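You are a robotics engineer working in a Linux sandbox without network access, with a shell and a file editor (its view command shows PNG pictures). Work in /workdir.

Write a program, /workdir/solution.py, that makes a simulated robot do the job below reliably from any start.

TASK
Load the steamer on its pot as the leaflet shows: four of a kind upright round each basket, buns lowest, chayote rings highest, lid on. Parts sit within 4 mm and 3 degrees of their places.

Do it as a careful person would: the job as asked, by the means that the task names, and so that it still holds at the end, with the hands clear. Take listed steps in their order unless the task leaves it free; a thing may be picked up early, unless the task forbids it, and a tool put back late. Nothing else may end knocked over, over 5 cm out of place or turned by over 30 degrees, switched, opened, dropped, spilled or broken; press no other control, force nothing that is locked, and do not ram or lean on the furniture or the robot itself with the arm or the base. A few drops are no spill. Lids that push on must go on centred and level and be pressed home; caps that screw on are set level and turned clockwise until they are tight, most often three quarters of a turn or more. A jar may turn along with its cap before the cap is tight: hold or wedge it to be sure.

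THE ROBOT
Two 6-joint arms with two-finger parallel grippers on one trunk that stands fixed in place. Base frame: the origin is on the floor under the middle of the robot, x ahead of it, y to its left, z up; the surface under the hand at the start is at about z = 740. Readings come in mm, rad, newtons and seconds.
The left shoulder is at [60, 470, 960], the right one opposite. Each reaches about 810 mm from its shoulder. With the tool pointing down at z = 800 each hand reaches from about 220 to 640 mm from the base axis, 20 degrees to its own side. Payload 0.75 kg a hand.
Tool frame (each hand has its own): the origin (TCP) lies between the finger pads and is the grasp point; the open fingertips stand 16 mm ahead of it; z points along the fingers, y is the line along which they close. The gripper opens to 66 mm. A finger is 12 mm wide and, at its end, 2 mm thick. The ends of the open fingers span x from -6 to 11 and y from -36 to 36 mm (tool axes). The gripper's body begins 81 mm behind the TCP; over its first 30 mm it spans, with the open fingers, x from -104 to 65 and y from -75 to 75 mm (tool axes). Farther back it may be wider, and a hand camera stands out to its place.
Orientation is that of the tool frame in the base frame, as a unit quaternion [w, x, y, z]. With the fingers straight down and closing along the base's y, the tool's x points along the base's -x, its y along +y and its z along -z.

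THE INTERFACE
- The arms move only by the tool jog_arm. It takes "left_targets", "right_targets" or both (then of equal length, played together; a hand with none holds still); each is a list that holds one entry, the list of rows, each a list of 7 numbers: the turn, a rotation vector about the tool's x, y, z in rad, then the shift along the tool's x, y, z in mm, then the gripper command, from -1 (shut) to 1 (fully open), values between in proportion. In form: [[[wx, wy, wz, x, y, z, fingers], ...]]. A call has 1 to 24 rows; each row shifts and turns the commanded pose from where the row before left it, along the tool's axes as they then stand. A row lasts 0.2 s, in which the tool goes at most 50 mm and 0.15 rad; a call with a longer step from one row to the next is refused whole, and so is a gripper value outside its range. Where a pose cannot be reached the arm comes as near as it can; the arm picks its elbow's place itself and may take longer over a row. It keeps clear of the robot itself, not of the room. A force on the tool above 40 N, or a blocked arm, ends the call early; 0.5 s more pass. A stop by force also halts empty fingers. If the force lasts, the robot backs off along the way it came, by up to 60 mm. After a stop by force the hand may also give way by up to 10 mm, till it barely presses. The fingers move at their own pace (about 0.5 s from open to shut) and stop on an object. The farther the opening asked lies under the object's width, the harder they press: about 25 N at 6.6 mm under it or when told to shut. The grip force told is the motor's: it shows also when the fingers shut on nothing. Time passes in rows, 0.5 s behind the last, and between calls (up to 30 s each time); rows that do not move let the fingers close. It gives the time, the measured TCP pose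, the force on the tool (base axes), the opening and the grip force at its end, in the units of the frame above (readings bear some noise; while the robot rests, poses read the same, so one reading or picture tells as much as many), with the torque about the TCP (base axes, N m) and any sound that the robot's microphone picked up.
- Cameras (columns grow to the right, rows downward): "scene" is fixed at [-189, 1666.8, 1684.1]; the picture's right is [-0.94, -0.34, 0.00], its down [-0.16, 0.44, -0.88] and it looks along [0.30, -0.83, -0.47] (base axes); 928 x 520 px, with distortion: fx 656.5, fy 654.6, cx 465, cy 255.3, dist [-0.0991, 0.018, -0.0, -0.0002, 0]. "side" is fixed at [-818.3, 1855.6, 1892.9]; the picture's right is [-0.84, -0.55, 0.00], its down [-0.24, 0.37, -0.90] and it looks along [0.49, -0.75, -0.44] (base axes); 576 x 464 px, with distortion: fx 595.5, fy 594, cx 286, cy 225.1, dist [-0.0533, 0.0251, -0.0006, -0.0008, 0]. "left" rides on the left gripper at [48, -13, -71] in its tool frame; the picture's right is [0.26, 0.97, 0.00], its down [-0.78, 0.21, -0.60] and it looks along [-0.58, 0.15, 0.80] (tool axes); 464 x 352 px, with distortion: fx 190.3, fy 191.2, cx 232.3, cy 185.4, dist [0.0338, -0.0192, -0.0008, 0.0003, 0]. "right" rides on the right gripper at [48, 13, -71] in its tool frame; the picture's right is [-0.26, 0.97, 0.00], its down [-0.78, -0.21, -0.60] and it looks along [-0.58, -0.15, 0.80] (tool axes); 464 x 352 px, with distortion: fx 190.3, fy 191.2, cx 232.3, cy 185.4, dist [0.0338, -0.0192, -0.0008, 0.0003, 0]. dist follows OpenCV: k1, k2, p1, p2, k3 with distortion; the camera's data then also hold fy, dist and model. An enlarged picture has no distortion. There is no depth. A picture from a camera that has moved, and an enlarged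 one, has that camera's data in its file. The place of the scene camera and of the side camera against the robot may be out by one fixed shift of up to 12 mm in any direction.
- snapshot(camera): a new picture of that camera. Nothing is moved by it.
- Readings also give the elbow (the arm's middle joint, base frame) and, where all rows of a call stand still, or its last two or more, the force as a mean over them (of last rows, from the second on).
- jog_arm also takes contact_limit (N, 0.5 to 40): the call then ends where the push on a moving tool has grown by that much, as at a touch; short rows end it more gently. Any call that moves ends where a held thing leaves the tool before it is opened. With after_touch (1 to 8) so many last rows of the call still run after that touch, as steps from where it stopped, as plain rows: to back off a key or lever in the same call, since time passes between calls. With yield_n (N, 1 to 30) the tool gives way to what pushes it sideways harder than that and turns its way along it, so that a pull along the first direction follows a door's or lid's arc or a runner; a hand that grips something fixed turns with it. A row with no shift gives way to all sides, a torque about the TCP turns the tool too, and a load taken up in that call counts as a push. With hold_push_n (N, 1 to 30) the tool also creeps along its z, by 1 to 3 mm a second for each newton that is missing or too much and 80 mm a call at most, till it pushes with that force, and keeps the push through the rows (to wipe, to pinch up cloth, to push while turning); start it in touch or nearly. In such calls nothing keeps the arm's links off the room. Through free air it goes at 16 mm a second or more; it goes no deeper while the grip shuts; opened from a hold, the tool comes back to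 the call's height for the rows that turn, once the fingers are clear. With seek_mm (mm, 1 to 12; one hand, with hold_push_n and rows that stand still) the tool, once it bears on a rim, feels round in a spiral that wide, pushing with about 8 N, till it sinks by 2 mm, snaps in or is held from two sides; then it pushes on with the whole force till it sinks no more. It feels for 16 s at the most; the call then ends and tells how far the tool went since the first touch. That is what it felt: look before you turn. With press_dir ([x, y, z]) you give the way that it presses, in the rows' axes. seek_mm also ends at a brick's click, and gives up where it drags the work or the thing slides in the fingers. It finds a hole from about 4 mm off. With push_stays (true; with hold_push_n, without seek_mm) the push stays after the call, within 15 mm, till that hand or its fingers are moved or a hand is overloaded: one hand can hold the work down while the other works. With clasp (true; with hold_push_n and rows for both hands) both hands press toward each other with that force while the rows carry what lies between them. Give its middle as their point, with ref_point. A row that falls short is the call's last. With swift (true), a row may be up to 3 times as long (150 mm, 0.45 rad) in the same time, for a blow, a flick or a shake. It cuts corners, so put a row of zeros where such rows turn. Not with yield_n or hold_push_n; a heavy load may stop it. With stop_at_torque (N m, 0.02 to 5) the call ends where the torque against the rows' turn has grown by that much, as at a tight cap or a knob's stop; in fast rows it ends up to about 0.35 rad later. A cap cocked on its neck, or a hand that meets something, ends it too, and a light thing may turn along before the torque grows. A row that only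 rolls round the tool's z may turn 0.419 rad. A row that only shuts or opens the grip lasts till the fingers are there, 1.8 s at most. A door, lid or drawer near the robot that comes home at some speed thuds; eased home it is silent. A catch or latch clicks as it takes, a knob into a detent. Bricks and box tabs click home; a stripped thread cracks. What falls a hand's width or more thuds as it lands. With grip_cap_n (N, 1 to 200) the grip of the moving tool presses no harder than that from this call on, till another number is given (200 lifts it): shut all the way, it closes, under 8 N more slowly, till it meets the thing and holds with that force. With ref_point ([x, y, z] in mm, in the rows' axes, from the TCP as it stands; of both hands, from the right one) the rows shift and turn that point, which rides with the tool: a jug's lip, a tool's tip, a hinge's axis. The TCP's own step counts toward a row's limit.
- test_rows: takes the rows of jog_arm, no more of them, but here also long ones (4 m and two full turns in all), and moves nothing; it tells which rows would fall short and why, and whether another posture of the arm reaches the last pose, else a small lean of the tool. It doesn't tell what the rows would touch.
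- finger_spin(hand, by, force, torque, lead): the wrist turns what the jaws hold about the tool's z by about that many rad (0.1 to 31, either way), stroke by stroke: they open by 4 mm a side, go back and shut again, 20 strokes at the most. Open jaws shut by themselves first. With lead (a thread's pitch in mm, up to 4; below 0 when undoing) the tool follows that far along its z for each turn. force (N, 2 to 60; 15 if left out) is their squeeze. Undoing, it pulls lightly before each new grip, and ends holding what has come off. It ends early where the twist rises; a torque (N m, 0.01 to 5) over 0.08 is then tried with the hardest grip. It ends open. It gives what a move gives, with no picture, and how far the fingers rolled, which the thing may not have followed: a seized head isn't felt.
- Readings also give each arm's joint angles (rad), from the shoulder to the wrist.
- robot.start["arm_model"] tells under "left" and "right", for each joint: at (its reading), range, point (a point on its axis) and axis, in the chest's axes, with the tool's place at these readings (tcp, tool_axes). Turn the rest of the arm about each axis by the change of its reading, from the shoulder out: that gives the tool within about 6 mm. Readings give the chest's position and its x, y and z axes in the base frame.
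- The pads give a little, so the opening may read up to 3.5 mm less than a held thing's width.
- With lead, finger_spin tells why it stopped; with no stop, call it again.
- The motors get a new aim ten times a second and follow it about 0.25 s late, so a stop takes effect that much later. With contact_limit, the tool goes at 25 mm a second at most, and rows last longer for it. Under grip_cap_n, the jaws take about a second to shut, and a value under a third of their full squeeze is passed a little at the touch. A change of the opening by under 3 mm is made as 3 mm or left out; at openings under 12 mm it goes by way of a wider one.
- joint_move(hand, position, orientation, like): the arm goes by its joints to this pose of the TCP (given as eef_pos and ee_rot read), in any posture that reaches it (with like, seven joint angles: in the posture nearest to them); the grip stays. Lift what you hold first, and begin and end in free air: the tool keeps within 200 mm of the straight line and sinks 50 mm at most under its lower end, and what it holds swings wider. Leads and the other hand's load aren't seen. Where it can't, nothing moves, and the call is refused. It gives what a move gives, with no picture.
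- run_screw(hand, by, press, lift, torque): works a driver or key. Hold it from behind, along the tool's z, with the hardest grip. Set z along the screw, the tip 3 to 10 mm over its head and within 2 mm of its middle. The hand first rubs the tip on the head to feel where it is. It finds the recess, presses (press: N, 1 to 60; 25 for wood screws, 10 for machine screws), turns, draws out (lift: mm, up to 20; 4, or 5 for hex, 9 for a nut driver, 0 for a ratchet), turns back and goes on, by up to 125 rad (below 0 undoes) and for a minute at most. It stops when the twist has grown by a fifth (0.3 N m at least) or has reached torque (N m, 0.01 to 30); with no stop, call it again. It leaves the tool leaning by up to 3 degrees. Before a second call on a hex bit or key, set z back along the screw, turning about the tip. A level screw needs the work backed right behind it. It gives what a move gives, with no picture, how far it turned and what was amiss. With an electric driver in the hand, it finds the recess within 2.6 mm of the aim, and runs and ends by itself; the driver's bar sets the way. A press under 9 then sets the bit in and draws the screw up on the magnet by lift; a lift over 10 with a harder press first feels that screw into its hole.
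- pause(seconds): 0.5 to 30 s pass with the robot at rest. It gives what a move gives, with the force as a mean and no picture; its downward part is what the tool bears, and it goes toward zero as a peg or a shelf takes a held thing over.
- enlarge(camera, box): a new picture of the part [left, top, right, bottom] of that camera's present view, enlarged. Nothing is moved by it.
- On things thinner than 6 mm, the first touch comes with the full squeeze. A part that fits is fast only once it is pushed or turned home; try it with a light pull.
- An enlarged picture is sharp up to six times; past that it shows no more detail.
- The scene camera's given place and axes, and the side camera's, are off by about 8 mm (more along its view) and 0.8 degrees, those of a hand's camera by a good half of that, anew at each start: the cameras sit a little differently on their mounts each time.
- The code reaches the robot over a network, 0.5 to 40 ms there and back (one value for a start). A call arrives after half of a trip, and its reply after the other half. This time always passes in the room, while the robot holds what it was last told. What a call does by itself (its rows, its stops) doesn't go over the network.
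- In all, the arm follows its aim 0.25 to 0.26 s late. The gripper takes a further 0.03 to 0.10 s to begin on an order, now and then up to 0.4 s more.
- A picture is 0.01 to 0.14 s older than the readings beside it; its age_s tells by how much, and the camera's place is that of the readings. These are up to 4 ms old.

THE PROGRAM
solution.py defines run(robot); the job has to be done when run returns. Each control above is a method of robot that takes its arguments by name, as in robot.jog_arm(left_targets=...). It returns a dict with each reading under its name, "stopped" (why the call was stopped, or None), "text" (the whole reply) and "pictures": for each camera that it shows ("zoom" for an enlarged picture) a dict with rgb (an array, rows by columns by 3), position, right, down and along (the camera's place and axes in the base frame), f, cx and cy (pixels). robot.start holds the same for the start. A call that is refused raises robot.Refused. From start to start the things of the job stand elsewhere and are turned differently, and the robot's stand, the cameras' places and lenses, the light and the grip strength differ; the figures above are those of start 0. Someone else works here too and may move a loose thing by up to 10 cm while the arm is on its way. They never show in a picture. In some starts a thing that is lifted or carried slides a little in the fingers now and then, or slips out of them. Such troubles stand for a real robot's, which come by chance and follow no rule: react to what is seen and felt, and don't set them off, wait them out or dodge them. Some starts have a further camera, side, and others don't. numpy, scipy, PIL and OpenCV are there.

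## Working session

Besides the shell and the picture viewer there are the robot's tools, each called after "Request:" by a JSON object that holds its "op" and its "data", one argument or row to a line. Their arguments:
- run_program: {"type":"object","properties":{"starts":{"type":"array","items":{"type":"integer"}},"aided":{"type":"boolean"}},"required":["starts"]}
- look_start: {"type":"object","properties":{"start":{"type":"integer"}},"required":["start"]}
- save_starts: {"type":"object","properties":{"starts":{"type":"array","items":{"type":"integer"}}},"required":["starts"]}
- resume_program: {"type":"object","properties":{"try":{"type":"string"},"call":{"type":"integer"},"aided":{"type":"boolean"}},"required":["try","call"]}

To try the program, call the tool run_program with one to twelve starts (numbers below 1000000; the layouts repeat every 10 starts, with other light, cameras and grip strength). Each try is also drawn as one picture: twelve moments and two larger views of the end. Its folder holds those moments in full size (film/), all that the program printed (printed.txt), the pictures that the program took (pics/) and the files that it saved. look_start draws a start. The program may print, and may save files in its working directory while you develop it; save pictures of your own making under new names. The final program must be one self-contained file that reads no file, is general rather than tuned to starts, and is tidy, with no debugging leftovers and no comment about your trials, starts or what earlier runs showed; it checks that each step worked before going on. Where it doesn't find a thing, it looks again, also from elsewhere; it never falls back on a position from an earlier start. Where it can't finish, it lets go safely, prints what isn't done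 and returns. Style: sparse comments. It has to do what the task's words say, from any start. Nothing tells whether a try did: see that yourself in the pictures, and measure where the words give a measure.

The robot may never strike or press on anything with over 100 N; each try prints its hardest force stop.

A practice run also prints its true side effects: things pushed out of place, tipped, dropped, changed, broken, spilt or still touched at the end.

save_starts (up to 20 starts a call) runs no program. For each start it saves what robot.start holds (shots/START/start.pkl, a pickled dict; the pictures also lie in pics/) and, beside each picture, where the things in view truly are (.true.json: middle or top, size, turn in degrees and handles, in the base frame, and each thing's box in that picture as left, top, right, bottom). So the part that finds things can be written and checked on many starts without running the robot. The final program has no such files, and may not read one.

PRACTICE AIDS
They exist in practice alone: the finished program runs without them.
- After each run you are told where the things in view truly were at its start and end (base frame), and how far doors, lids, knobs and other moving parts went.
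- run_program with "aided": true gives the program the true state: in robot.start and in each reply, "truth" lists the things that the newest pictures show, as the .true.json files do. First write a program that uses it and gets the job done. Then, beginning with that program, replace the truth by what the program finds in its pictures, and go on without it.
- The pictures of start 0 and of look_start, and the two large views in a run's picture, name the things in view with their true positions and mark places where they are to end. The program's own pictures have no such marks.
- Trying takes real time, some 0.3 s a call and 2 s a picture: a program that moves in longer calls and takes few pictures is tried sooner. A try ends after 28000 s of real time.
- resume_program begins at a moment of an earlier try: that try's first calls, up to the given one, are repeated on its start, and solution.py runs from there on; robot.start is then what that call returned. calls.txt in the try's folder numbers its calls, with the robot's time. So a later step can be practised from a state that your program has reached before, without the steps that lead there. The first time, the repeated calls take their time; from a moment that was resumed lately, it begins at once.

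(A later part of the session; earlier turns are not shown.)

```bash
cd /workdir; cat src/g_ware.py
```

```text
# ---------------------------------------------------------------- taking and leaving

def ease(arm, p, R, width, posts, own, rise, ground=TABLE):
    """Rates poses by the room round the hand and by how well the arm reaches them; own is what it grips."""
    q = arm.model.joints(p, R)
    good = arm.reaches(p, R, -0.06) & arm.reaches(p + rise * UP, R, -0.07) & (p[..., 0] > 195)
    rating = np.full(good.shape, -99.0)
    if good.any():
        p, R, q = p[good], R[good], q[good]
        near = [post for post in posts if apart(p, post.top).min() < post.radius + 220 and post.top[2] > MAT]
        fingers, housing = gripper_points(width)
        room = np.min([clearance(carried(p, R, fingers), near, ground - 2), clearance(carried(p, R, housing), near + own, MAT) - 5,
                       clearance(arm.forearm(q), posts + own) - 30], 0)
        strain = 8 * (0.65 + ELBOW_STRAIGHT - q[:, 2]).clip(0) + 25 * (0.03 - joint_margin(q)).clip(0)
        rating[good] = np.interp(room, [-20, 0.5, 5, 20], [-80, 0.5, 5.25, 6]) - strain - 1.2 * np.arccos(-R[:, 2, 2].clip(-1, 1))
    return rating


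def joint_rating(taking, setting):
    return np.minimum(taking, setting) + 0.2 * (taking + setting)


def wall_grips(radius):
    around, flip, lean = grid(degrees(0, 350, 10), (-1, 1), degrees(-30, 40, 10))
    R = tool_axes(around + flip * np.pi / 2, lean)
    return Grip(radius * heading(around) - 27 * UP - R @ FINGERTIP, R)


def knob_grips():
    yaw, lean = grid(degrees(0, 350, 10), degrees(-20, 50, 5))
    R = tool_axes(yaw, lean)
    return Grip((KNOB_HEIGHT - 4) * UP - R @ (PAD - [0, 0, 3]), R)


class Handler(Survey):

    def lose(self, thing, why):
        for things in (self.loose, self.served):
            if thing in things:
                things.remove(thing)
        raise Trouble(f'a {thing.kind} {why}')

    def seek(self, thing, look):
        """Gives a thing up if a look shows a new one of its kind, which is then taken to be it."""
        self.loose.remove(thing)
        known = self.loose[:]
        look()
        if any(other.kind == thing.kind and other not in known for other in self.loose):
            raise Trouble(f'a {thing.kind} has been moved')
        self.loose.append(thing)

    def take(self, arm, thing, p, R, opening, rise):
        """Hovers over a thing, corrects the grip at p, R by a last look, and shuts the fingers on it."""
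        food = FOODS.get(thing.kind)
        arm.preset_fingers(opening)
        for _ in range(2):
            self.move(arm, p + rise * (UP if food else thing.axes[:, 2]), R, gap=110 if food else 35)
            if food:
                seen = food_in([arm.look_closely(surroundings(thing))], thing, 15, np.diag([0.02, 0.02, 2.0]), 150,
                               0.35 if thing in self.served else 0.5, 0.4)
            else:
                seen = ware_in(arm.look(), [thing], (6, 6, 1, 0.004, 0.004), 10)
            self.log('hover', arm.side, thing, seen)
            if not seen or norm(seen.at - thing.at) > 15 or seen.tilt > thing.tilt + 0.5:
                raise Trouble(f'a {thing.kind} is not where it was')
            shift = seen.at - thing.at
            p, thing.at = p + shift, seen.at
            if norm(shift) < 6:
                break
        miss = arm.lower(p, R, PAD, 1.3, *((1.5, 1.5) if food or thing.kind == 'lid' else (3, 3)))
        self.log('down', miss)
        if norm(miss) > 6:
            raise Trouble(f'the hand did not get down to a {thing.kind}')
        arm.set_fingers(0, 3.5 if food else 200)
        p, R = arm.pose()
        if food:
            thing.at = thing.at - R[:, 1] * (R[:, 1] @ (thing.at - p))
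        self.log('shut', thing.kind, arm.width)
        if not grips_well(arm, thing):
            arm.set_fingers(opening)
            raise Trouble(f'the fingers missed a {thing.kind}')
        arm.hold(thing)
        arm.origin = p, R, opening, rise, self.served if thing in self.served else self.loose
        for things in (self.loose, self.served):
            if thing in things:
                things.remove(thing)

    def leave(self, arm, opening, rise, things):
        """Opens the fingers, lifts the hand, and enters what it held among the things."""
        thing = arm.holding()
        arm.set_fingers(opening)
        arm.let_go()
        things.append(thing)
        arm.rise(rise, 0.3)
        return thing

    def put_back(self, arm):
        p, R, opening, rise, things = arm.origin
        arm.rise(rise)
        self.move(arm, p + rise * UP, R, 0.6)
        arm.lower(p + UP, R, PAD, 2, 2, 2)
        self.leave(arm, opening, rise, things)


def grips_well(arm, thing):
    low, high = {'pot': (2, 12), 'basket': (1.8, 10), 'lid': (12, 24)}.get(thing.kind, (20, 47))
    return low < arm.width < high


# ---------------------------------------------------------------- baskets and lid

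class Stacker(Handler):
    """The left hand stacks, while the right camera watches."""

    def place_for(self, kind):
        """Where a basket or the lid is to sit, using its play to stay over the pot."""
        pot, below = self.stack[0], self.stack[-1]
        inward = at_height(pot.at - below.at, 0)
        return below.at + (LID_PITCH if kind == 'lid' else BASKET_PITCH) * UP + inward * min(1, 0.7 / (norm(inward) + 1e-9))

    def seated(self, thing):
        """The pose that a free thing over the stack may have sunk into, if any."""
        place = self.place_for(thing.kind)
        return [Thing(thing.kind, place, about(2, thing.yaw))] if apart(thing.at, place) < 30 else []

    def examine_ware(self, arm, thing):
        eyes = []
        for _ in range(2):
            self.aim_at(arm, thing.at, 200, 1.3, eyes)
            view = arm.look_closely(surroundings(thing))
            eyes.append(view.at)
            seen = ware_in(view, [thing] + self.seated(thing))
            if seen:
                thing.at, thing.axes = seen.at, seen.axes
                return
            self.seek(thing, lambda: self.notice_ware(arm.look(), thing.at, 200))
        self.lose(thing, 'is not where it was')

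    def plan_stacking(self, arm, thing, opening):
        """The grip, and the thing's axes as it comes down with one edge dipped."""
        grips, place = knob_grips() if thing.kind == 'lid' else wall_grips(72.2), self.place_for(thing.kind)
        dipped = unit((-grips.p - grips.R @ (FINGERTIP + [9, 0, 0])) * [1, 1, 0])
        yaws = self.stack[0].yaw + degrees(0, 270, 90 if thing.kind == 'lid' else 180)
        options = about(2, yaws)[:, None] @ turn(DIP * np.cross(UP, dipped))
        posts, eye = self.posts(thing), place + 190 * unit(at_height(arm.mate.shoulder - place, 0)) + 170 * UP
        taking = ease(arm, *grips.hand(thing.at, thing.axes), opening, posts, [Post(thing.at, 76)], 45)
        setting = np.array([ease(arm, *grips.hand(place, axes), opening, posts, [Post(place, 76)], 35) for axes in options])
        p, R = (part[setting > -9] for part in grips.hand(place, options))
        hindrance = np.zeros(setting.shape)
        hindrance[setting > -9] = (3 * (1.15 - arm.model.joints(p, R)[:, 2]).clip(0)
                                   + 6 * hidden_share(circle(place, 72, 12), eye, arm.body(p, R, 10)))
        rating = joint_rating(self.vary(taking), setting)
        which, index = np.unravel_index((rating - hindrance).argmax(), rating.shape)
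        self.log('plan', thing.kind, taking[index], setting[which, index], hindrance[which, index], grips[index])
        if rating[which, index] < -4:
            raise Trouble(f'no grip was found that takes the {thing.kind} to the steamer')
        return grips[index], options[which, index]

    def view_of_stack(self, arm, *things):
        """The other camera's view of the stack's top and of the things, without the hand."""
        view = arm.mate.look_closely(np.concatenate([surroundings(thing) for thing in (self.stack[-1], *things)]))
        for part in gripper_points(arm.width + 6):
            view.hide(carried(*arm.pose(), part))
        return view

    def watch(self, arm, thing):
        """Measures the thing in or under the hand, which may have sagged or slid."""
        view, (p, R) = self.view_of_stack(arm, thing), arm.pose()
        pad = p + R @ PAD
        hinge = unit(np.cross(UP, thing.at - pad)) if thing.kind == 'basket' else R[:, 1]
        swings = [np.zeros(3)] + [angle * axis for axis in (hinge, R[:, 1]) for angle in (0.12, -0.12, 0.24)]
        guesses = [Thing(thing.kind, pad + turn(swing) @ (thing.at - pad) - drop * UP, turn(swing) @ thing.axes)
                   for swing in swings for drop in (0, 8)]
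        seen = ware_in(view, guesses if arm.held else self.seated(thing) + guesses)
        self.log('watch', thing, seen, self.stack[-1])
        if seen and thing.kind == 'basket' and slats(view, seen.at, seen.axes[:, 2])[1] < SLAT_CONTRAST:
            seen = along_slats(arm.look(), seen)
            self.log('own', seen)
        if not seen:
            self.watched_from.append(view.at)
            raise Trouble(f'the {thing.kind} was not seen over the steamer')
        thing.at, thing.axes = seen.at, seen.axes
        if arm.held:
            arm.hold(thing)
        return thing

    def approach(self, arm, axes):
        """Carries the held thing to the stack, which is measured while the thing is still beside it."""
        place = self.place_for(arm.held.kind)
        way = unit(at_height(arm.shoulder - place, 0))
        arm.travel(*arm.grip.hand(place + 45 * UP + 150 * way, axes), self.posts(), 0.7)
        view = self.view_of_stack(arm)
        view.hide(arm.holding().hull())
        before = self.stack[-1].at
        if not self.track_stack(view):
            self.watched_from.append(view.at)
            raise Trouble('the steamer is not where it was')
        self.log('rim2', self.stack[-1].at - before)
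        arm.line(*arm.grip.hand(place + 45 * UP + 15 * way, axes), 0.5)
        self.watch(arm, arm.holding())
        self.align_arms(arm)

    def align_arms(self, arm):
        """Turns the right arm's world about the stack, so that both cameras agree on a held basket's heading."""
        own = arm.held.kind == 'basket' and along_slats(arm.look(), arm.held)
        if own:
            applied = np.median(self.skews)
            self.skews.append(applied + wrap(own.yaw - arm.held.yaw, np.pi))
            angle, pivot = np.median(self.skews) - applied, self.stack[-1].at
            self.log('align', np.degrees(angle), np.degrees(self.skews))
            self.right.model.swing(pivot, angle)
            for thing in [arm.held] + [piece for piece in self.loose if piece.kind in FOODS]:
                thing.at, thing.axes = pivot + about(2, angle) @ (thing.at - pivot), about(2, angle) @ thing.axes
            arm.hold(arm.held)

    def seat(self, arm, axes):
        """Lowers the held thing until its foot is inside the rim below."""
        kind = arm.held.kind
        depth = BASKET_HEIGHT if kind == 'basket' else LID_PITCH + 8
        seat = self.place_for(kind) - depth * UP

        def steer(height, *tolerances):
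            foot = arm.grip.point - depth * arm.grip.R[2]
            return arm.settle(seat + height * UP, foot, *tolerances, axes=axes @ arm.grip.R)

        def misfit():
            held = self.watch(arm, arm.holding())
            return held.at - depth * held.axes[:, 2] - seat, turn_vector(held.axes @ axes.T)

        for _ in range(6):
            arm.line(*arm.grip.hand(seat + 20 * UP + depth * axes[:, 2], axes), 0.25)
            if norm(misfit()[1]) > 0.03:
                continue
            self.align_arms(arm)
            for _ in range(3):
                steer(14, 0.7, 2.0, 2.0)
                shift, spin = misfit()
                if norm(shift[:2]) < 1.1 and abs(spin[2]) < 0.016:
                    break
            self.log('over', shift, np.degrees(spin))
            for height, across in ((9, 1.0), (4, 2.0)):
                miss = steer(height, across, 2.5, 1.0, 4)
                self.log('step', miss, arm.reply['left_ft_force'])
            shift, spin = misfit()
            self.log('in', shift, np.degrees(spin), np.degrees(arm.held.tilt))
            if norm(shift[:2]) < 2.6 and shift[2] < 5.8 and arm.held.tilt < 0.075 and abs(spin[2]) < 0.025:
                return
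        raise Trouble(f'the {kind} did not go into the rim below')

    def stack_up(self, kind):
        arm = self.left
        askew = [thing for thing in self.loose if thing.kind == kind and apart(thing.at, self.stack[-1].at) < 60]
        thing, opening = askew[0] if askew else self.search(kind), 38 if kind == 'lid' else 22
        self.examine_ware(arm, thing)
        grip, axes = self.plan_stacking(arm, thing, opening)
        if askew:
            self.park(arm)
        clear_of = arm.body(*grip.hand(self.place_for(kind) + 25 * UP, axes), 10)
        self.aim_at(arm.mate, self.stack[-1].at + 55 * UP, 240, 0.72, self.watched_from, clear_of)
        if not askew and not self.track_stack(self.view_of_stack(arm)):
            self.watched_from.append(arm.mate.model.camera(arm.mate.q)[0])
            self.find_stack()
            raise Trouble('the steamer has been moved')
        self.take(arm, thing, *grip.hand(thing.at, thing.axes), opening, 45)
        arm.rise(35 if askew else 85)
        self.approach(arm, axes)
        self.seat(arm, axes)
        self.leave(arm, opening, 45, self.loose)
        self.watch(arm, thing)
        off, spin = thing.at - self.place_for(kind), wrap(thing.yaw - self.stack[0].yaw, np.pi / 2)
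        self.log('done', kind, off, np.degrees(thing.tilt), np.degrees(spin))
        if abs(off[2]) > 2.5 or thing.tilt > 0.03 or abs(spin) > 0.03 or apart(thing.at, self.stack[0].at) > 2.8 + 0.15 * self.setbacks:
            raise Trouble(f'the {kind} does not sit right')
        self.loose.remove(thing)
        self.stack.append(Thing(kind, thing.at, about(2, thing.yaw)))
        self.served.clear()
        self.watched_from.clear()

    def shift_pot(self, most):
        """Slides the empty pot over bare table, to where a hand reaches all round it."""
        pot, points = self.stack[0], self.ground + (POT_RIM - TABLE) * UP
        spans = np.array([apart(points, arm.shoulder) for arm in self.arms])
        cost = (spans.min(0).clip(585) + 0.1 * apart(points, pot.at) + 3 * (spans[0] - 675).clip(0)
                + 20 * (apart(points, pot.at) - most).clip(0) + 1e4 * ((self.room < 84) | (points[:, 2] > POT_RIM)))
        for thing in self.loose:
            cost += 1e4 * (apart(points, thing.at) < (135 if thing.kind in FOODS else 190))
        if cost.min() > 1e4:
            raise Trouble('there is no room for the pot within reach')
        goal, grips, posts = points[cost.argmin()], wall_grips(73.0), self.posts(pot)
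        ratings = [joint_rating(*(ease(arm, *grips.hand(at, pot.axes), 30, posts, [Post(at, 78)], 45) for at in (pot.at, goal)))
                   - 9 * (np.abs(unit(grips.p)[:, 0]) > 0.5) for arm in self.arms]
        which, index = np.unravel_index(self.vary(np.array(ratings)).argmax(), np.shape(ratings))
        self.log('pot', pot, goal, which, ratings[which][index], grips[index])
        if ratings[which][index] < -4:
            raise Trouble('no grip was found for the pot')
        arm = self.arms[which]
        self.take(arm, pot, *grips[index].hand(pot.at, pot.axes), 30, 45)
        (p, R), start = arm.pose(), pot.at
        try:
            arm.line(p + at_height(goal - start, 0), R, 0.08)
        finally:
            self.leave(arm, 30, 45, [])
            pot.at, pot.axes = at_height(pot.at, POT_RIM), about(2, pot.yaw)
            self.shifts.append(apart(pot.at, start))
        self.find_stack()
```

```bash
cd /workdir; cat src/i_job.py src/f_scene.py
```

```text
# ---------------------------------------------------------------- the job

class Cook(Server):

    def free_hands(self):
        for arm in self.arms:
            if arm.held:
                arm.set_fingers(0)
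                if grips_well(arm, arm.held):
                    self.put_back(arm)
                else:
                    self.note_fall(arm)
            elif clearance(arm.body(*arm.pose()), self.posts()) < 12:
                arm.set_fingers(max(arm.width, 33 * (arm.fingers + 1)))
                arm.rise(50, 0.3)

    def take_stock(self):
        """Reads both arms anew, since a stop takes away their aims."""
        reply = self.robot.pause(seconds=1.0)
        for arm in self.arms:
            arm.note(reply)
            arm.aim = None

    def recover(self, trouble):
        """Gets both hands empty and clear after a step that failed."""
        for _ in range(4):
            try:
                if isinstance(trouble, (Halt, self.robot.Refused)):
                    self.take_stock()
                return self.free_hands()
            except (Trouble, self.robot.Refused) as further:
                self.log('T', len(self.robot.log), 'in recovery', str(further)[:90])
                trouble = further
                self.setbacks += 1
        raise trouble

    def note_fall(self, arm):
        """Enters a thing that has slipped out, at the place under the hand."""
        thing, top = arm.holding(), self.stack[-1]
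        arm.let_go()
        arm.rise(40)
        print(f'A {thing.kind} has slipped out of the {arm.side} hand.')
        if thing.kind in FOODS:
            self.unsure = self.unsure or apart(thing.at, top.at) < 130
            level = MAT + FOODS[thing.kind].foot
        else:
            level = MAT + (BASKET_HEIGHT if thing.kind == 'basket' else LID_PITCH + 8)
            self.fallen.add(thing.kind)
        if apart(thing.at, top.at) > 70:
            self.loose.append(Thing(thing.kind, at_height(thing.at, level), about(2, thing.yaw)))
        elif thing.kind not in FOODS:
            self.loose.append(Thing(thing.kind, at_height(thing.at, self.place_for(thing.kind)[2]), about(2, thing.yaw)))

    def attempt(self, step, *arguments):
        """Does a step; after a failure, gets ready for another attempt."""
        try:
            step(*arguments)
        except (Trouble, self.robot.Refused) as trouble:
            self.log('T', len(self.robot.log), str(trouble)[:90])
            self.setbacks += 1
            self.recover(trouble)
            if self.setbacks > 8:
                raise
            if self.setbacks > 2:
                self.tidy_up()
            return False
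        self.setbacks = 0
        return True

    def insist(self, step, *arguments):
        while not self.attempt(step, *arguments):
            pass

    def put_on_basket(self):
        """Stacks a basket; the pot is first slid nearer if need be, by more than a few cm only as a last resort."""
        while len(self.stack) == 1 and len(self.shifts) < 4:
            pot, again = self.stack[0], sum(self.shifts) > 30
            self.stack.append(Thing('basket', self.place_for('basket'), pot.axes))
            worst = self.slot_ratings('bun').max(0).min()
            self.stack.pop()
            if worst > (-3.5 if again else -1.3) and apart(pot.at, self.left.shoulder) < (715 if again else 700):
                break
            self.shift_pot(42 if again else 42 - sum(self.shifts))
        self.stack_up('basket')

    def review_food(self, kind):
        """Examines the other pieces if this kind is not to be found, since one may have been mistaken."""
        pieces = [thing for thing in self.loose if thing.kind in FOODS]
        for piece in pieces:
            piece.kind = piece.kind if piece.kind in self.kinds_left() else kind
        if self.setbacks > 3 and all(piece.kind != kind for piece in pieces):
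            for piece in pieces:
                if piece in self.loose:
                    self.examine_food(piece)

    def serve_next(self, kind, tolerance):
        self.review_food(kind)
        astray = [piece for piece in self.served if self.misfit(piece, kind) > tolerance]
        piece = max(astray, key=lambda piece: self.vary(self.misfit(piece, kind) / 50)) if astray else self.search(kind)
        if not astray:
            self.examine_food(piece)
        self.serve(kind, piece)

    def fill(self, kind):
        """Serves until a look into the basket shows four pieces in their places."""
        for step in range(45):
            tolerance = min(2.6 + 0.07 * max(step - 14, 0), 3.6)
            full = len(self.served) == 4 and all(self.misfit(piece, kind) < tolerance for piece in self.served)
            if full or self.unsure:
                setbacks, self.setbacks = self.setbacks, 0
                self.insist(self.check_basket)
                self.setbacks = setbacks
                if len(self.served) == 4 and all(self.misfit(piece, kind) < tolerance + 0.2 for piece in self.served):
                    return
            self.attempt(self.serve_next, kind, tolerance)
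        raise Trouble(f'the {kind}s did not get into their places')

    def tidy_up(self):
        """Puts down what is held, and takes both hands away."""
        for arm in 2 * self.arms:
            try:
                self.free_hands()
                self.park(arm)
            except (Trouble, self.robot.Refused):
                self.take_stock()


def run(robot):
    cook = Cook(robot)
    steps = [('find the pot and the parts', cook.insist, cook.survey)]
    for kind in FOODS:
        steps += [(f'put on the basket for the {kind}s', cook.insist, cook.put_on_basket),
                  (f'set four {kind}s round it', cook.fill, kind)]
    steps.append(('put on the lid', cook.insist, cook.stack_up, 'lid'))
    try:
        while steps:
            _, step, *arguments = steps[0]
            step(*arguments)
            steps.pop(0)
        print('The steamer is loaded.')
    except (Trouble, robot.Refused) as trouble:
        print(f'Stopped because {trouble}. Not done: ' + '; '.join(step[0] for step in steps) + '.')
    cook.tidy_up()


# ---------------------------------------------------------------- the table and what is on it

def posts_of(thing):
    if thing.kind == 'pot':
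        return [Post(thing.at, 78)] + [Post(thing.at + side * 82 * thing.axes[:, 0] - 12 * UP, 31) for side in (-1, 1)]
    if thing.kind == 'basket':
        return [Post(thing.at + 75 * thing.tilt * UP, 76)]
    if thing.kind == 'lid':
        return [Post(thing.at + 75 * thing.tilt * UP, 76), Post(thing.at + 22 * UP, 13)]
    return [Post(thing.at + 14 * UP, FOODS[thing.kind].width / 2 + 1 + 5 * np.sin(thing.tilt))]


def apart(a, b):
    return norm((a - b)[..., :2])


def spread_out(joints, count):
    """Indices of postures that differ widely, in an order with short steps."""
    joints = joints * [2, 2, 1.5, 1.5, 1.5, 0.6]
    chosen = [norm(joints - joints.mean(0)).argmin()]
    while len(chosen) < count:
        chosen.append(norm(joints[:, None] - joints[chosen]).min(1).argmax())
    tour = [chosen.pop(0)]
    while chosen:
        tour.append(chosen.pop(norm(joints[chosen] - joints[tour[-1]]).argmin()))
    return tour


def surroundings(thing):
    return thing.at + 42 * np.vstack([np.eye(3), -np.eye(3)]) if thing.kind in FOODS else circle(thing.at, 97)


class Scene:
    """Keeps track of the things, and finds them with the hand cameras."""

    def __init__(self, robot):
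        self.robot = robot
        self.arms = self.left, self.right = Arm(robot, 'left'), Arm(robot, 'right')
        self.left.mate, self.right.mate = self.right, self.left
        self.stack, self.loose, self.served, self.phantoms = [], [], [], []
        self.leaflet = Post(np.array([850.0, 50.0, 1000.0]), 150)
        self.unexplored = [Post(np.array([500.0, 0.0, TABLE + 85]), 900)]
        self.front, self.ground, self.room = 0.0, np.zeros((0, 3)), np.zeros(0)
        self.setbacks, self.chance = 0, np.random.default_rng(0)
        self.watched_from, self.shifts, self.skews = [], [], [0.0]
        self.unsure, self.handed_on, self.fallen = False, None, set()

    def posts(self, *but):
        things = [thing for thing in self.stack + self.loose if thing not in but]
        return [self.leaflet] + self.unexplored + [post for thing in things for post in posts_of(thing)]

    def kinds_left(self):
        """The kinds of food that are not yet covered by a basket."""
        return list(FOODS)[min(max(len(self.stack) - 2, 0), 2):]

    def vary(self, ratings):
        """Blurs the ratings after a setback, so that the next attempt goes another way."""
        return ratings + 0.4 * min(self.setbacks, 4) * self.chance.random(np.shape(ratings))

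    def nearer_arm(self, point):
        return min(self.arms, key=lambda arm: apart(arm.shoulder, point))

    def park(self, arm):
        p = arm.shoulder + [300, -20 * np.sign(arm.shoulder[1]), 70]
        if norm(arm.pose()[0] - p) > 30:
            arm.travel(p, tool_axes(0.0), self.posts())

    def move(self, arm, p, R, speed=1.0, gap=110):
        """Takes an arm to a pose, after getting the other one out of the way."""
        way = np.linspace(arm.q, arm.model.joints(p, R), 9)[3 if gap > 50 else -1:]
        if not arm.mate.held and arm.gap_to_mate(*arm.model.pose(way)).min() < gap:
            self.park(arm.mate)
        arm.travel(p, R, self.posts(), speed)

    def aim_at(self, arm, target, distance, elevation=1.4, away_from=(), clear_of=None):
        """Brings the camera to about that distance and elevation, on another side than the places away_from."""
        p, R, eye = arm.viewpoints(target, distance * np.array([1, 1.15, 1.35, 1.6, 2]), degrees(-40, 60, 5), self.posts())
        if not len(p):
            raise Trouble(f'the {arm.side} camera cannot be brought to look at {target.round()}')
        ways = unit(eye - target)
        sight = target + (eye - target)[:, None] * np.linspace(0.25, 1, 8)[:, None]
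        cost = (0.25 * arm.effort(p, R) + 3 * np.log(norm(eye - target) / distance) + 3 * np.abs(np.arcsin(ways[:, 2]) - elevation)
                + 25 * (0.53 - ways[:, 2]).clip(0) + 3 * (clearance(sight, self.posts()) < 12))
        backdrop = target[0] - ways[:, 0] / ways[:, 2].clip(0.2) * 35
        cost = self.vary(cost) + 3 * ramp(self.front - backdrop, -25, 15)
        for place in away_from:
            cost += 4 * np.clip(ways @ unit(place - target) - 0.6, 0, 1)
        if clear_of is not None:
            cost += 10 * ramp(-gap_between(arm.body(p, R), clear_of), -75, -45) + 10 * hidden_share(circle(target, 72, 12), eye, clear_of)
        arm.preset_fingers(66)
        self.move(arm, p[cost.argmin()], R[cost.argmin()])

    def tour(self, arm, target, distances, count):
        p, R, _ = arm.viewpoints(target, distances, degrees(-30, 30, 10), self.posts())
        for i in spread_out(arm.model.joints(p, R), count) if len(p) else []:
            self.move(arm, p[i], R[i])
            yield arm.look()

    def note(self, thing):
        """Enters a loose thing, or moves the one known near there."""
        known = [other for other in self.loose
                 if other.kind == thing.kind and apart(other.at, thing.at) < (28 if thing.kind in FOODS else 110)]
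        if known:
            known[0].at, known[0].axes = thing.at, thing.axes
        else:
            self.loose.append(thing)
        return known[0] if known else thing

    def in_the_open(self, view, point):
        """Whether the view shows the table round a point, steeply and past the stack."""
        sight = point + (view.at - point) * np.linspace(0.05, 1, 20)[:, None]
        return (view.steepness(point) > 0.62 and norm(view.at - point) < 480
                and clearance(sight, [self.leaflet, Post(self.stack[-1].at, 78)], 0) > 12)

    def notice_food(self, view, centre, half, but=None):
        centre = at_height(centre, MAT + 12)
        due = [piece for piece in self.loose if piece.kind in FOODS and piece is not but and apart(piece.at, centre) < half
               and self.in_the_open(view, piece.at) and view.sees(circle(piece.at, 30, 8)).all()]
        seen = [but] if but else []
        for guess in itertools.chain(spot_food(view, self.kinds_left(), centre, half, self.front), due):
            doubts = sum(apart(guess.at, place) < 25 for place in self.phantoms)
            if doubts < 2 and self.in_the_open(view, guess.at) and all(apart(guess.at, other.at) > 28 for other in seen):
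                piece = food_in([view], guess, 14, least=0.45 if guess in due else 0.58)
                if piece and all(apart(piece.at, other.at) > (28 if other.kind in FOODS else 85) for other in seen + self.ware()):
                    seen.append(self.note(Thing(piece.kind, piece.at, np.eye(3))))
        self.loose[:] = [thing for thing in self.loose if thing in seen or thing not in due]

    def notice_ware(self, view, centre, half):
        found = [basket for basket, _ in baskets_in(view, at_height(centre, MAT + BASKET_HEIGHT), half)]
        for thing in found + lids_in(view, at_height(centre, MAT + LID_PITCH + 8), half):
            if apart(thing.at, self.stack[-1].at) > 130:
                self.note(thing)
        for kind in self.fallen:
            thing = leaning_in(view, kind, centre, half, [other.at for other in self.ware() if other.tilt < 0.1 and other.kind != kind] + [self.stack[-1].at])
            self.log('leaning', thing)
            if thing and thing.tilt > 0.1:
                self.note(thing)

    def ware(self):
        return [thing for thing in self.stack + self.loose if thing.kind not in FOODS]

    def lookouts(self, kind):
        """Places to look at, in the order in which things of this kind are likely there."""
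        x, y = self.leaflet.top[0] - 330, self.leaflet.top[1]
        near = [(-110, 190), (110, 200), (110, 430), (-110, 430)]
        side = -1 if kind in FOODS else 1
        further = [(-190, side * dy) for dy in (0, 230, 460)] + [(170, 0), (0, side * 600)]
        places = [(dx, side * dy) for dx, dy in near] + further + [(dx, -side * dy) for dx, dy in near]
        return [np.array([x + dx, y + dy, MAT]) for dx, dy in places]

    def look_round(self, place, elevation=1.35):
        arm = self.nearer_arm(place)
        self.aim_at(arm, place, 280, elevation)
        view = arm.look()
        self.notice_ware(view, place, 280)
        self.notice_food(view, place, 280)

    def search(self, kind):
        """The loose thing of this kind nearest to the robot's middle; looks over the table if none is known."""
        for elevation, place in itertools.product((1.35, 1.0), self.lookouts(kind)):
            known = [thing for thing in self.loose if thing.kind == kind]
            if known:
                return min(known, key=lambda thing: apart(thing.at, self.stack[0].at - [200, 0, 0]) - 999 * (kind not in FOODS and thing.tilt > 0.1))
            self.look_round(place, elevation)
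        self.phantoms, self.unsure, self.setbacks = [], True, self.setbacks + 3
        raise Trouble(f'no {kind} was found')

    def follow_stack(self, seen):
        """Moves the stack along with its top, which was seen here."""
        origin, spin = self.stack[-1].at, wrap(seen.yaw - self.stack[-1].yaw, np.pi)
        R = about(2, spin * (abs(spin) > 0.025 or seen.kind == 'pot'))
        for thing in self.stack + self.served:
            thing.at, thing.axes = seen.at + R @ (thing.at - origin), R @ thing.axes

    def track_stack(self, view, least=22):
        """Corrects the stack's place by a view of its rim; tells whether it is still about there."""
        top = self.stack[-1]
        seen = ware_in(view, [Thing(top.kind, top.at, about(2, top.yaw))], (6, 6, 2, 0.003, 0.003), least)
        if not seen or norm(seen.at - top.at) > 7:
            return False
        self.follow_stack(Thing(top.kind, seen.at, top.axes))
        return True

    def find_stack(self):
        """Measures the stack anew, wherever it has been moved to."""
        top = self.stack[-1]
        arm = self.left if top.kind == 'pot' else self.nearer_arm(top.at + [0, 40, 0])
        eyes, views, seen = [], [], None
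        unexplored, self.unexplored = self.unexplored, self.unexplored + [Post(top.at, 185)]
        try:
            for shift in (0, 0, 90, -90):
                self.aim_at(arm, top.at + [0, shift, 0], 240, 1.4, eyes)
                view = arm.look()
                eyes.append(view.at)
                rims = find_rims(view, POT_BAND if top.kind == 'pot' else BASKET_BAND, top.at, 190, 0)
                if rims:
                    seen = Thing(top.kind, min((rim.centre for rim in rims), key=lambda at: apart(at, top.at)), top.axes)
                    self.follow_stack(seen)
                    break
        finally:
            self.unexplored = unexplored
        if not seen:
            raise Trouble('the steamer was not found')
        for _ in range(3 if top.kind == 'pot' else 1):
            self.aim_at(arm, top.at, 210, 1.5, [view.at for view in views[-1:]])
            views.append(arm.look_closely(circle(top.at, 125)))
            seen = ware_in(views[-1], [seen]) or seen
        if top.kind == 'pot':
            seen.axes = about(2, handle_yaw(views, seen.at))
        self.follow_stack(seen)


# ---------------------------------------------------------------- first look round

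class Survey(Scene):
    """Calibrates both arms on the pot and the baskets, and maps the table."""

    def calibrate_on_pot(self, arm, views, guess):
        """Looks at the pot in many postures; gives its marks, of which the last shows where it stands."""
        marks, covariance = [], np.eye(len(ArmModel.SPREAD))

        def take_in(view):
            unsure = min(2 * uncertainty(arm.model, covariance, view.q)[0], 0.08)
            view.place(2 + 30 * unsure)
            for sighting in find_rims(view, POT_BAND, guess, 300, unsure):
                if view.steepness(sighting.centre) > 0.5:
                    enter_sighting(marks, 'pot', sighting, (100, 100, 0.01), 12 + 900 * unsure)
            return adjust(arm.model, marks) if any(mark.sightings for mark in marks) else covariance

        covariance = take_in(views[0])
        for shift in (0, 130, -130):
            if not marks:
                self.aim_at(arm, guess + [0, shift, 0], 280)
                views.append(arm.look())
                covariance = take_in(views[-1])
        if not marks:
            raise Trouble('the pot was not found')
        if not self.stack:
            self.leaflet = Post(at_height(marks[-1].at + [330, 0, 0], 1000), 150)
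        for view in self.tour(arm, marks[-1].at, (185, 230, 290), 8):
            views.append(view)
            covariance = take_in(view)
        for mark in marks:
            mark.sightings = []
        for view in views:
            covariance = take_in(view)
        marks = sorted((mark for mark in marks if len(mark.sightings) > 1), key=lambda mark: views.index(mark.sightings[-1].view))
        if not marks:
            raise Trouble('the pot was not seen well enough')
        return marks

    def calibrate_on_baskets(self, arm, views, marks, further):
        """Takes in the baskets that the views so far and the further ones show, and then the fingertips."""
        middle = at_height(self.leaflet.top + [-330, 330, 0], MAT + BASKET_HEIGHT)
        adjust(arm.model, marks)
        for view in itertools.chain(views[:], further):
            if view not in views:
                views.append(view)
            view.place()
            for basket, sighting in baskets_in(view, middle, 330):
                if basket.tilt < 0.045:
                    enter_sighting(marks, 'basket', sighting, (100, 100, 4), 20)
            adjust(arm.model, marks)
        views[0].place()
        adjust(arm.model, marks, finger_edges(views))
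        for view in views:
            view.place()

    def views_of(self, arm, places, distance, elevation):
        for place in places:
            self.aim_at(arm, place, distance, elevation)
            yield arm.look()

    def map_table(self, views):
        """Notes the food, and the points of bare table and of the food's mat with the flat room round each."""
        centre, votes, counts = at_height(self.stack[0].at, TABLE), 0, 0
        for view in views:
            for thing in self.ware():
                view.hide(thing.hull())
            points, pixels, seen = view.plan_view(centre, 300, 4.0)
            votes, counts = votes + seen * sample(view.wood().astype(np.float32), pixels), counts + seen
        bare = (votes > 0.5 * counts) | (apart(points, centre) < 82)
        bare = cv2.morphologyEx(np.uint8(bare), cv2.MORPH_CLOSE, np.uint8(disc(0, 16, 4) > 0))
        room = 4 * cv2.distanceTransform(np.pad(bare, 1), cv2.DIST_L2, 5)[1:-1, 1:-1]
        self.front = points[room > 12][:, 0].min() - 14
        for view in views[-4:]:
            self.notice_food(view, centre - [0, 320, 0], 340)
        mat, pieces = 0 * bare, [(thing.at - points[0, 0])[1::-1] / 4 for thing in self.loose if thing.kind in FOODS]
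        if pieces:
            cv2.fillConvexPoly(mat, cv2.convexHull(np.int32(pieces)), 1)
        room += 4 * cv2.distanceTransform(1 - bare, cv2.DIST_L2, 5) * mat
        points[bare == 0, 2] = MAT
        self.ground, self.room = points[room > 0], room[room > 0]

    def survey(self):
        self.stack, self.loose = [], []
        self.park(self.right)
        lefts = [self.left.view_of(self.robot.start['pictures']['left'])]
        marks = self.calibrate_on_pot(self.left, lefts, np.array([480.0, 60.0, POT_RIM]))
        pot = marks[-1]
        middle = at_height(pot.at + [0, 330, 0], MAT + BASKET_HEIGHT)
        self.calibrate_on_baskets(self.left, lefts, marks, self.tour(self.left, middle, (250, 300, 350), 6))
        steep = [sighting.view for sighting in pot.sightings if sighting.view.steepness(pot.at) > 0.7]
        self.stack = [Thing('pot', pot.at, about(2, handle_yaw(steep, pot.at)))]
        for view in lefts[-6:]:
            self.notice_ware(view, middle, 330)
        self.park(self.left)

        rights = [self.right.view_of(self.robot.start['pictures']['right'])]
        shared = [Mark('basket', mark.at, (0.5, 0.5, 0.5)) for mark in marks if mark.kind == 'basket' and len(mark.sightings) > 2]
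        marks = self.calibrate_on_pot(self.right, rights, pot.at)
        unmoved = [mark for mark in marks if norm(mark.at - pot.at) < 30]
        for mark in unmoved:
            mark.at, mark.loose = pot.at, (0.3, 0.3, 0.01)
        nearest = sorted((mark.at for mark in shared), key=lambda at: apart(at, self.right.shoulder))[:1]
        further = itertools.chain(self.views_of(self.right, nearest, 260, 0.9),
                                  self.views_of(self.right, self.lookouts('bun')[:4], 300, 1.35))
        self.calibrate_on_baskets(self.right, rights, marks + shared, further)
        self.map_table(lefts + rights)
        self.unexplored = [Post(np.array([500.0, 0.0, MAT]), 900)]
        self.log('cal', self.left.model.errors, self.right.model.errors)
        self.log('world', self.stack, self.loose, (self.ground, self.room))
        if marks[-1] not in unmoved:
            self.find_stack()
```

```bash
cd /workdir; cat src/e_arm.py; cat dev/chaos.py dev/nofood.py dev/spy.py
```

```text
# ---------------------------------------------------------------- room and paths

@dataclass
class Post:
    """An upright cylinder with its top at top[2]; hollow down to floor if it has a bore."""
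    top: np.ndarray
    radius: float
    bore: float = 0.0
    floor: float = 0.0


def corner_gap(beside, above):
    return np.where((beside > 0) & (above > 0), np.hypot(beside, above), np.maximum(beside, above))


def clearance(points, posts, ground=TABLE):
    """Least distance to the posts and the ground, over the last axis of points but one."""
    x, y, z = points[..., 0], points[..., 1], points[..., 2]
    least = (z - ground).min(-1)
    for post in posts:
        r = np.hypot(x - post.top[0], y - post.top[1])
        gap = corner_gap(np.maximum(r - post.radius, post.bore - r) if post.bore else r - post.radius, z - post.top[2])
        if post.bore:
            gap = np.minimum(gap, np.where(r < post.radius, z - post.floor, np.inf))
        least = np.minimum(least, gap.min(-1))
    return least


def carried(p, R, points):
    return p[..., None, :] + points @ np.swapaxes(R, -1, -2)


def gap_between(body, other):
    return norm(body[..., ::4, None, :] - other[::4]).min((-1, -2))


def hidden_share(points, eye, body):
    """Share of the points that a body hides from an eye."""
    ways, offsets = unit(eye[..., None, :] - points), body[..., None, ::2, :] - points[:, None]
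    along = apply(offsets, ways).clip(0)
    return (((offsets ** 2).sum(-1) - along ** 2).min(-1) < 25 ** 2).mean(-1)


def raised(q, height, back):
    """A posture with the wrist at this height over the shoulder, drawn back, and the hand turned as before."""
    _, R, _, wrist = chain(q)
    height = min(height, 340)
    reach = min(max(norm(wrist[:2]) - back, 250), np.sqrt(585 ** 2 - height ** 2))
    new = solve_chain(reach * heading(q[0]) + height * UP + HAND * R[:, 2], R)
    new[5] = q[5] + wrap(new[5] - q[5])
    return new.clip(JOINT_LOW, JOINT_HIGH)


def polyline(corners, count):
    corners = np.array(corners)
    steps = np.linspace(0, len(corners) - 1, count * (len(corners) - 1) + 1)
    return np.stack([np.interp(steps, np.arange(len(corners)), column) for column in corners.T], -1)


# ---------------------------------------------------------------- arms

@dataclass
class Grip:
    """The hand's pose in the axes of the thing it holds; several poses along a first axis."""
    p: np.ndarray
    R: np.ndarray

    def __getitem__(self, which):
        return Grip(self.p[which], self.R[which])

    @property
    def point(self):
        """The thing's place in tool axes."""
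        return -self.p @ self.R

    def hand(self, at, axes):
        return at + apply(axes, self.p), axes @ self.R


class Arm:
    """Moves one hand to true poses, making up for sag and friction in its joints."""

    def __init__(self, robot, side):
        self.robot, self.side = robot, side
        self.model = ArmModel(side, robot.start)
        self.shoulder = SHOULDER[side]
        self.fingers = 1.0
        self.mate = self.held = self.grip = self.origin = None
        self.load = np.zeros((0, 3))
        self.note(robot.start)
        self.aim, self.rows = None, 0
        self.view_of(robot.start['pictures'][side]).balance_white()

    def note(self, reply):
        signs = np.array([-1, 1, 1, -1, 1, -1]) if self.side == 'left' else 1
        q = np.array(reply[self.side + '_joint angles'])[[0, 1, 3, 4, 5, 6]] * signs
        p = chain(q)[0]
        slopes = (chain(q + 1e-4 * np.eye(6))[0] - p).T / 1e-4
        miss = reply[self.side + '_eef_pos'] - self.shoulder - p
        self.q = q + slopes.T @ np.linalg.solve(slopes @ slopes.T + 200 ** 2 * np.eye(3), miss)
        self.width = reply[self.side + '_gripper_width']
        self.reply = reply

    def pose(self):
        return self.model.pose(self.q)

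    def hold(self, thing):
        """Notes where a thing sits in the hand."""
        p, R = self.pose()
        self.held, self.grip = thing, Grip((p - thing.at) @ thing.axes, thing.axes.T @ R)
        self.load = (thing.hull() - p) @ R

    def let_go(self):
        self.held, self.load = None, np.zeros((0, 3))

    def holding(self):
        """The held thing, brought up to date with the hand's pose."""
        p, R = self.pose()
        self.held.at, self.held.axes = p + R @ self.grip.point, R @ self.grip.R.T
        return self.held

    def deck_gap(self, q):
        """Distance of the hand from the robot's deck, which the arms' feet make wider and higher."""
        p, R = chain(q)[:2]
        fingers, housing = gripper_points(56)
        points = carried(p + self.shoulder, R, np.concatenate([fingers[::11], housing]))
        foot = np.abs(points[..., 1]) > 370
        return corner_gap(points[..., 0] - 172 - 25 * foot, points[..., 2] - 833 - 35 * foot).min(-1)

    def reaches(self, p, R, margin=0.0):
        q = self.model.joints(p, R)
        return (joint_margin(q) > margin) & (p[..., 0].min() > 400 or self.deck_gap(q) > 14)

    def lags(self, q):
        """How far the aim has to lead the joints to move them down and to move them up."""
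        t = gravity_torques(q)
        sag = (np.array([0, 1, 0, 0, 0, 0]) + np.array([0, 2.8, 3.2, 11, 8, 0]) * t) / 1000
        band = (np.array([5, 3.2, 7.5, 2, 2, 5]) + np.array([0, 1.3, 0, 0, 0, 0]) * np.abs(t)) / 1000
        return -sag - band, -sag + band

    def reset_aim(self):
        """Gives the arm a known aim where it stands; jogs only ever add to the last one."""
        self.aim = self.q + np.mean(self.lags(self.q), 0)
        self.aim, self.rows = self.aim.clip(JOINT_LOW - 0.1, JOINT_HIGH + 0.085), 0
        p, R = chain(self.aim)[:2]
        x, y, z, w = Rotation.from_matrix(R).as_quat().tolist()
        self.note(self.robot.joint_move(hand=self.side, position=(p + self.shoulder).tolist(), orientation=[w, x, y, z],
                                        like=list(self.reply[self.side + '_joint angles'])))

    def jog(self, aims, **options):
        rows, last = [], self.aim
        for aim in np.clip(aims, JOINT_LOW - 0.15, JOINT_HIGH + 0.088):
            parts = 1
            while True:
                p, R = chain(np.linspace(last, aim, parts + 1))[:2]
                back = np.swapaxes(R[:-1], 1, 2)
                turns, shifts = turn_vector(back @ R[1:]), apply(back, np.diff(p, axis=0))
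                if norm(turns).max() < 0.147 and norm(shifts).max() < 49:
                    break
                parts += 1
            rows += np.c_[turns, shifts, np.full(parts, self.fingers)].tolist()
            last = aim
        self.aim, self.rows = None, self.rows + len(rows)
        for i in range(0, len(rows), 24):
            self.note(self.robot.jog_arm(**{self.side + '_targets': [rows[i:i + 24]]}, **options))
            if self.reply['stopped'] or 'out of reach' in self.reply['text']:
                raise Halt(f'the {self.side} arm was {self.reply["stopped"] or "out of reach"}')
        self.aim = last

    def follow(self, path):
        """Takes the joints through path, a row for each of its points."""
        if self.aim is None:
            self.reset_aim()
        low, high = self.lags(np.vstack([self.q, path]))
        play = np.clip((self.aim - self.q - low[0]) / (high[0] - low[0]), 0, 1)
        aims = []
        for i, step in enumerate(np.diff(np.vstack([self.q, path]), axis=0), 1):
            play = np.clip(play + step / 0.005, 0, 1)
            aims.append(path[i - 1] + low[i] + play * (high[i] - low[i]))
        self.jog(aims + aims[-1:])

    def glide(self, q, speed):
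        """Follows close-set postures with a gentle start and stop; speed is a share of the fastest."""
        p, R = chain(q)[:2]
        turns = norm(turn_vector(np.swapaxes(R[:-1], 1, 2) @ R[1:]))
        costs = np.max([norm(np.diff(p, axis=0)) / 42, turns / 0.125, np.abs(np.diff(q, axis=0)).max(1) / 0.16], 0)
        clock = np.r_[0, np.cumsum(costs / speed + 1e-9)]
        pieces = int(np.ceil(clock[-1] / 19))
        count = int(np.ceil(clock[-1] / pieces)) + 2
        steps = np.minimum(np.minimum(np.arange(1, count + 1), np.arange(count, 0, -1)) / 3, 1)
        for piece in range(pieces):
            times = (piece + np.cumsum(steps) / steps.sum()) * clock[-1] / pieces
            self.follow(np.stack([np.interp(times, clock, joint) for joint in q.T], -1))

    def line(self, p, R, speed=0.3):
        p0, R0 = self.pose()
        share = np.linspace(0, 1, 21)[1:, None]
        q = np.vstack([self.q, self.model.joints(p0 + share * (p - p0), R0 @ turn(share * turn_vector(R0.T @ R)))])
        if joint_margin(q[1:]).min() < -0.16 or np.abs(np.diff(q, axis=0)).max() > 0.6:
            raise Trouble(f'the {self.side} arm cannot follow its path')
        self.glide(q, speed)

    def settle(self, goal, point, across=1.2, below=1.5, above=1.5, tries=8, axes=None):
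        """Nudges elbow and wrist, which stick least, until a point of the hand is at the goal.

        With axes, the hand is also turned to their yaw.
        """
        last, stuck, gain = np.zeros(3), 0, 1.0
        for attempt in range(tries + 1):
            p, R = self.model.pose(self.q + np.vstack([np.zeros(6), 1e-4 * np.eye(6)]))
            spins = np.zeros(7) if axes is None else 70 * turn_vector(R @ axes.T)[:, 2]
            misses = np.c_[goal - p - R @ point, -spins]
            miss, slack = misses[0, :3], 1 + 0.06 * attempt
            gain *= 0.6 if miss @ last < -0.5 * last @ last - 1 else 1
            last, stuck = miss, (stuck + 1) * (miss[2] < -above and abs(miss[2] - last[2]) < 0.25)
            level = -above * slack < miss[2] < below * slack
            touching = miss[2] < -above and self.reply[self.side + '_ft_force'][2] > 6
            if level and max(norm(miss[:2]), abs(spins[0])) < across * slack or attempt == tries or stuck > 2 or touching:
                return miss
            rows, joints = ([0, 1], [3, 4]) if -0.7 * above < miss[2] < 0.7 * below else ([0, 1, 2], [2, 3, 4])
            if axes is not None:
                rows, joints = rows + [3], joints + [5]
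            slopes, step = (misses[0] - misses[1:]).T / 1e-4, np.zeros(6)
            step[joints] = np.linalg.lstsq(slopes[np.ix_(rows, joints)], 0.7 * misses[0, rows], rcond=0.05)[0]
            low, high = self.lags(self.q)
            lead = self.aim - self.q
            step += 0.5 * np.where(step > 0, np.maximum(high - lead, 0), np.minimum(low - lead, 0)) * (np.abs(step) > 1e-3)
            if attempt == 0:
                step[:2] = (np.clip(lead, 0.75 * low + 0.25 * high, 0.25 * low + 0.75 * high) - lead)[:2]
            self.jog([self.aim + gain * step / 2, self.aim + gain * step])

    def rise(self, height, speed=0.45):
        """Goes straight up, or as far as the arm reaches."""
        p, R = self.pose()
        heights = np.linspace(0, height, 11)
        heights = heights[np.cumprod(self.reaches(p + heights[:, None] * UP, R, -0.09)) > 0]
        if len(heights) > 1:
            self.line(p + heights[-1] * UP, R, speed)

    def lower(self, p, R, point, across=1.2, below=1.5, above=1.5):
        """Comes down to a pose, easing a point of the hand the last bit; gives that point's miss."""
        self.line(p + 6 * UP, R)
        return self.settle(p + R @ point, point, across, below, above)

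    def forearm(self, q):
        """Points along the forearm's underside."""
        _, _, elbow, wrist = chain(q)
        return self.shoulder - 35 * UP + np.stack([wrist + share * (elbow - wrist) for share in (0.2, 0.4, 0.6)], -2)

    def body(self, p, R, width=None):
        """Points on the hand, its load and the forearm."""
        fingers, housing = gripper_points(self.width if width is None else width)
        hand = carried(p, R, np.concatenate([fingers[::2], housing, self.load]))
        return np.concatenate([hand, self.forearm(self.model.joints(p, R))], -2)

    def gap_to_mate(self, p, R):
        return gap_between(self.body(p, R), self.mate.body(*self.mate.pose()))

    def travel(self, p, R, posts, speed=1.0):
        """Goes to a pose, over or round the posts and the other hand."""
        if self.rows > 150:
            self.reset_aim()
        ends = np.array([self.q, self.model.joints(p, R)])
        if joint_margin(ends[1]) < -0.12:
            raise Trouble(f'the {self.side} arm cannot reach {p.round()}')
        heights = chain(ends)[3][:, 2]
        routes = [ends] + [[ends[0], *(raised(end, heights.max() + rise, back) for end in ends), ends[1]]
                           for rise, back in sorted(itertools.product((0, 40, 80, 130, 190, 260), (0, 70, 160)), key=sum)]
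        routes += [[ends[0], raised(ends[0], heights[0], back), *(raised(end, heights.max() + rise, back) for end in ends),
                    raised(ends[1], heights[1], back), ends[1]] for rise in (0, 80, 190) for back in (70, 160)]
        best = (-np.inf, None)
        for route in routes:
            path = polyline(route, 20)
            poses = self.model.pose(path)
            gaps = np.min([clearance(self.body(*poses), posts), self.deck_gap(path), self.gap_to_mate(*poses) - 25], 0)
            gone = np.r_[0, np.cumsum(norm(np.diff(poses[0], axis=0)))]
            wanted = np.minimum(25, np.minimum(gaps[0] + 0.1 * gone, gaps[-1] + 0.1 * (gone[-1] - gone)) - 2)
            best = max(best, ((gaps - wanted).min(), path), key=lambda found: found[0])
            if best[0] >= 0:
                break
        if best[0] < -8:
            raise Trouble(f'the {self.side} arm finds no free way')
        self.glide(best[1], speed)

    def preset_fingers(self, width):
        """Sets the opening that the fingers take up during the next move."""
        self.fingers = float(np.clip(width / 33 - 1, -1, 1))

    def set_fingers(self, width, force=None):
        if self.aim is None:
            self.reset_aim()
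        self.preset_fingers(width)
        self.jog([self.aim], **({'grip_cap_n': force} if force else {}))

    def view_of(self, picture):
        return View(self.model, picture, self.width)

    def look(self):
        return self.view_of(self.robot.snapshot(camera=self.side)['pictures'][self.side])

    def look_closely(self, points):
        """An enlarged picture of the part of the view that holds the points."""
        at, axes = self.model.camera(self.q)
        local = (points - at) @ axes
        pixels = local[:, :2] / np.maximum(local[:, 2:], 1.0) * self.model.lens[0] + self.model.lens[1:]
        size = np.array(self.robot.start['pictures'][self.side]['rgb'].shape[1::-1])
        low, high = pixels.min(0).clip(0, size), pixels.max(0).clip(0, size)
        half = size / 2 * np.clip(((high - low) / size).max(), 0.22, 1)
        middle = np.clip((low + high) / 2, half, size - half)
        reply = self.robot.enlarge(camera=self.side, box=[int(edge) for edge in np.r_[middle - half, middle + half]])
        return self.view_of(reply['pictures']['zoom'])

    def viewpoints(self, target, distances, leans, posts):
        """Free poses that show the target above the fingers, with the camera's place in each."""
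        spin, lean, distance = grid(degrees(-180, 165, 15), leans, distances)
        R = tool_axes(bearing(target - self.shoulder) + spin, lean)
        eye = target - distance[:, None] * (R @ LINE_OF_SIGHT)
        p = eye - R @ self.model.camera_at
        good = self.reaches(p, R, 0.05) & (p[:, 0] > 215) & (self.model.joints(p, R)[:, 4] < 1.85)
        p, R, eye = p[good], R[good], eye[good]
        free = clearance(self.body(p, R), posts) > 30
        return p[free], R[free], eye[free]

    def effort(self, p, R):
        return norm((self.model.joints(p, R) - self.q) * [2, 2, 1.5, 1, 1, 0.6])


_rng = None
_jog = Arm.jog
HAZARD = {'basket': 0.018, 'lid': 0.035}
def jog(self, aims, **options):
    global _rng
    _rng = _rng or np.random.default_rng(int(abs(sum(self.robot.start['left_eef_pos'])) * 10 + self.robot.start['pictures']['left']['rgb'].sum()) % 100000)
    h = HAZARD.get(self.held.kind, 0) if self.held and len(aims) > 5 else 0
    hits = np.flatnonzero(_rng.random(len(aims)) < h)
    if not len(hits): return _jog(self, aims, **options)
    i = max(hits[0], 1)
    _jog(self, aims[:i])
    self.robot.notes.append((len(self.robot.log), 'chaos', self.held.kind, self.holding().at.copy()))
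    w = self.width
    self.preset_fingers(w + 25); _jog(self, [aims[min(i, len(aims) - 1)]] * 4)
    self.preset_fingers(0); _jog(self, [self.aim] * 2)
    self.aim = None
    raise Halt('chaos')
Arm.jog = jog


Cook.fill = lambda self, kind: None


import pickle as _pk, time as _tm
np.set_printoptions(precision=1, suppress=True, linewidth=200)
def plain(x):
    if isinstance(x, (list, tuple)): return type(x)(plain(i) for i in x)
    if isinstance(x, dict): return {k: plain(v) for k, v in x.items()}
    if isinstance(x, (Thing, Grip)): return dict(x.__dict__)
    return x
class Spy:
    def __init__(s, robot):
        s.r = robot; s.start = robot.start; s.Refused = robot.Refused; s.log = []; s.notes = []; s.truth = {}; s.t = 0
    def __getattr__(s, name):
        f = getattr(s.r, name)
        def call(**k):
            try: r = f(**k)
            except s.r.Refused as e:
                print('REFUSED', name, e); s.log.append((name, k, str(e))); raise
            keep = {a: b for a, b in r.items() if a not in ('text', 'pictures')}
            keep['pictures'] = {c: {**p, 'rgb': cv2.imencode('.png', p['rgb'])[1]} for c, p in r.get('pictures', {}).items()}
            if r.get('stopped'): keep['text'] = r['text']
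            s.t = r.get('t', s.t); s.log.append((name, k, keep)); s.last = r
            return r
        return call
    def save(s):
        s.notes = plain(s.notes)
        _pk.dump(dict(start={k: v for k, v in s.start.items() if k != 'text'}, log=s.log, notes=s.notes), open('spy.pkl', 'wb'))

def log(self, *a):
    import copy
    self.robot.notes.append((len(self.robot.log), *copy.deepcopy(a)))
    if a[0] == 'T': print(*a)
Scene.log = log
go = run

def run(robot):
    import traceback
    robot = Spy(robot)
    try: go(robot)
    except Exception as e:
        open('trace.txt', 'w').write(traceback.format_exc()); print('EXC', repr(e), [f'{f.name}:{f.lineno}' for f in traceback.extract_tb(e.__traceback__)][-4:])
    finally: robot.save()
```

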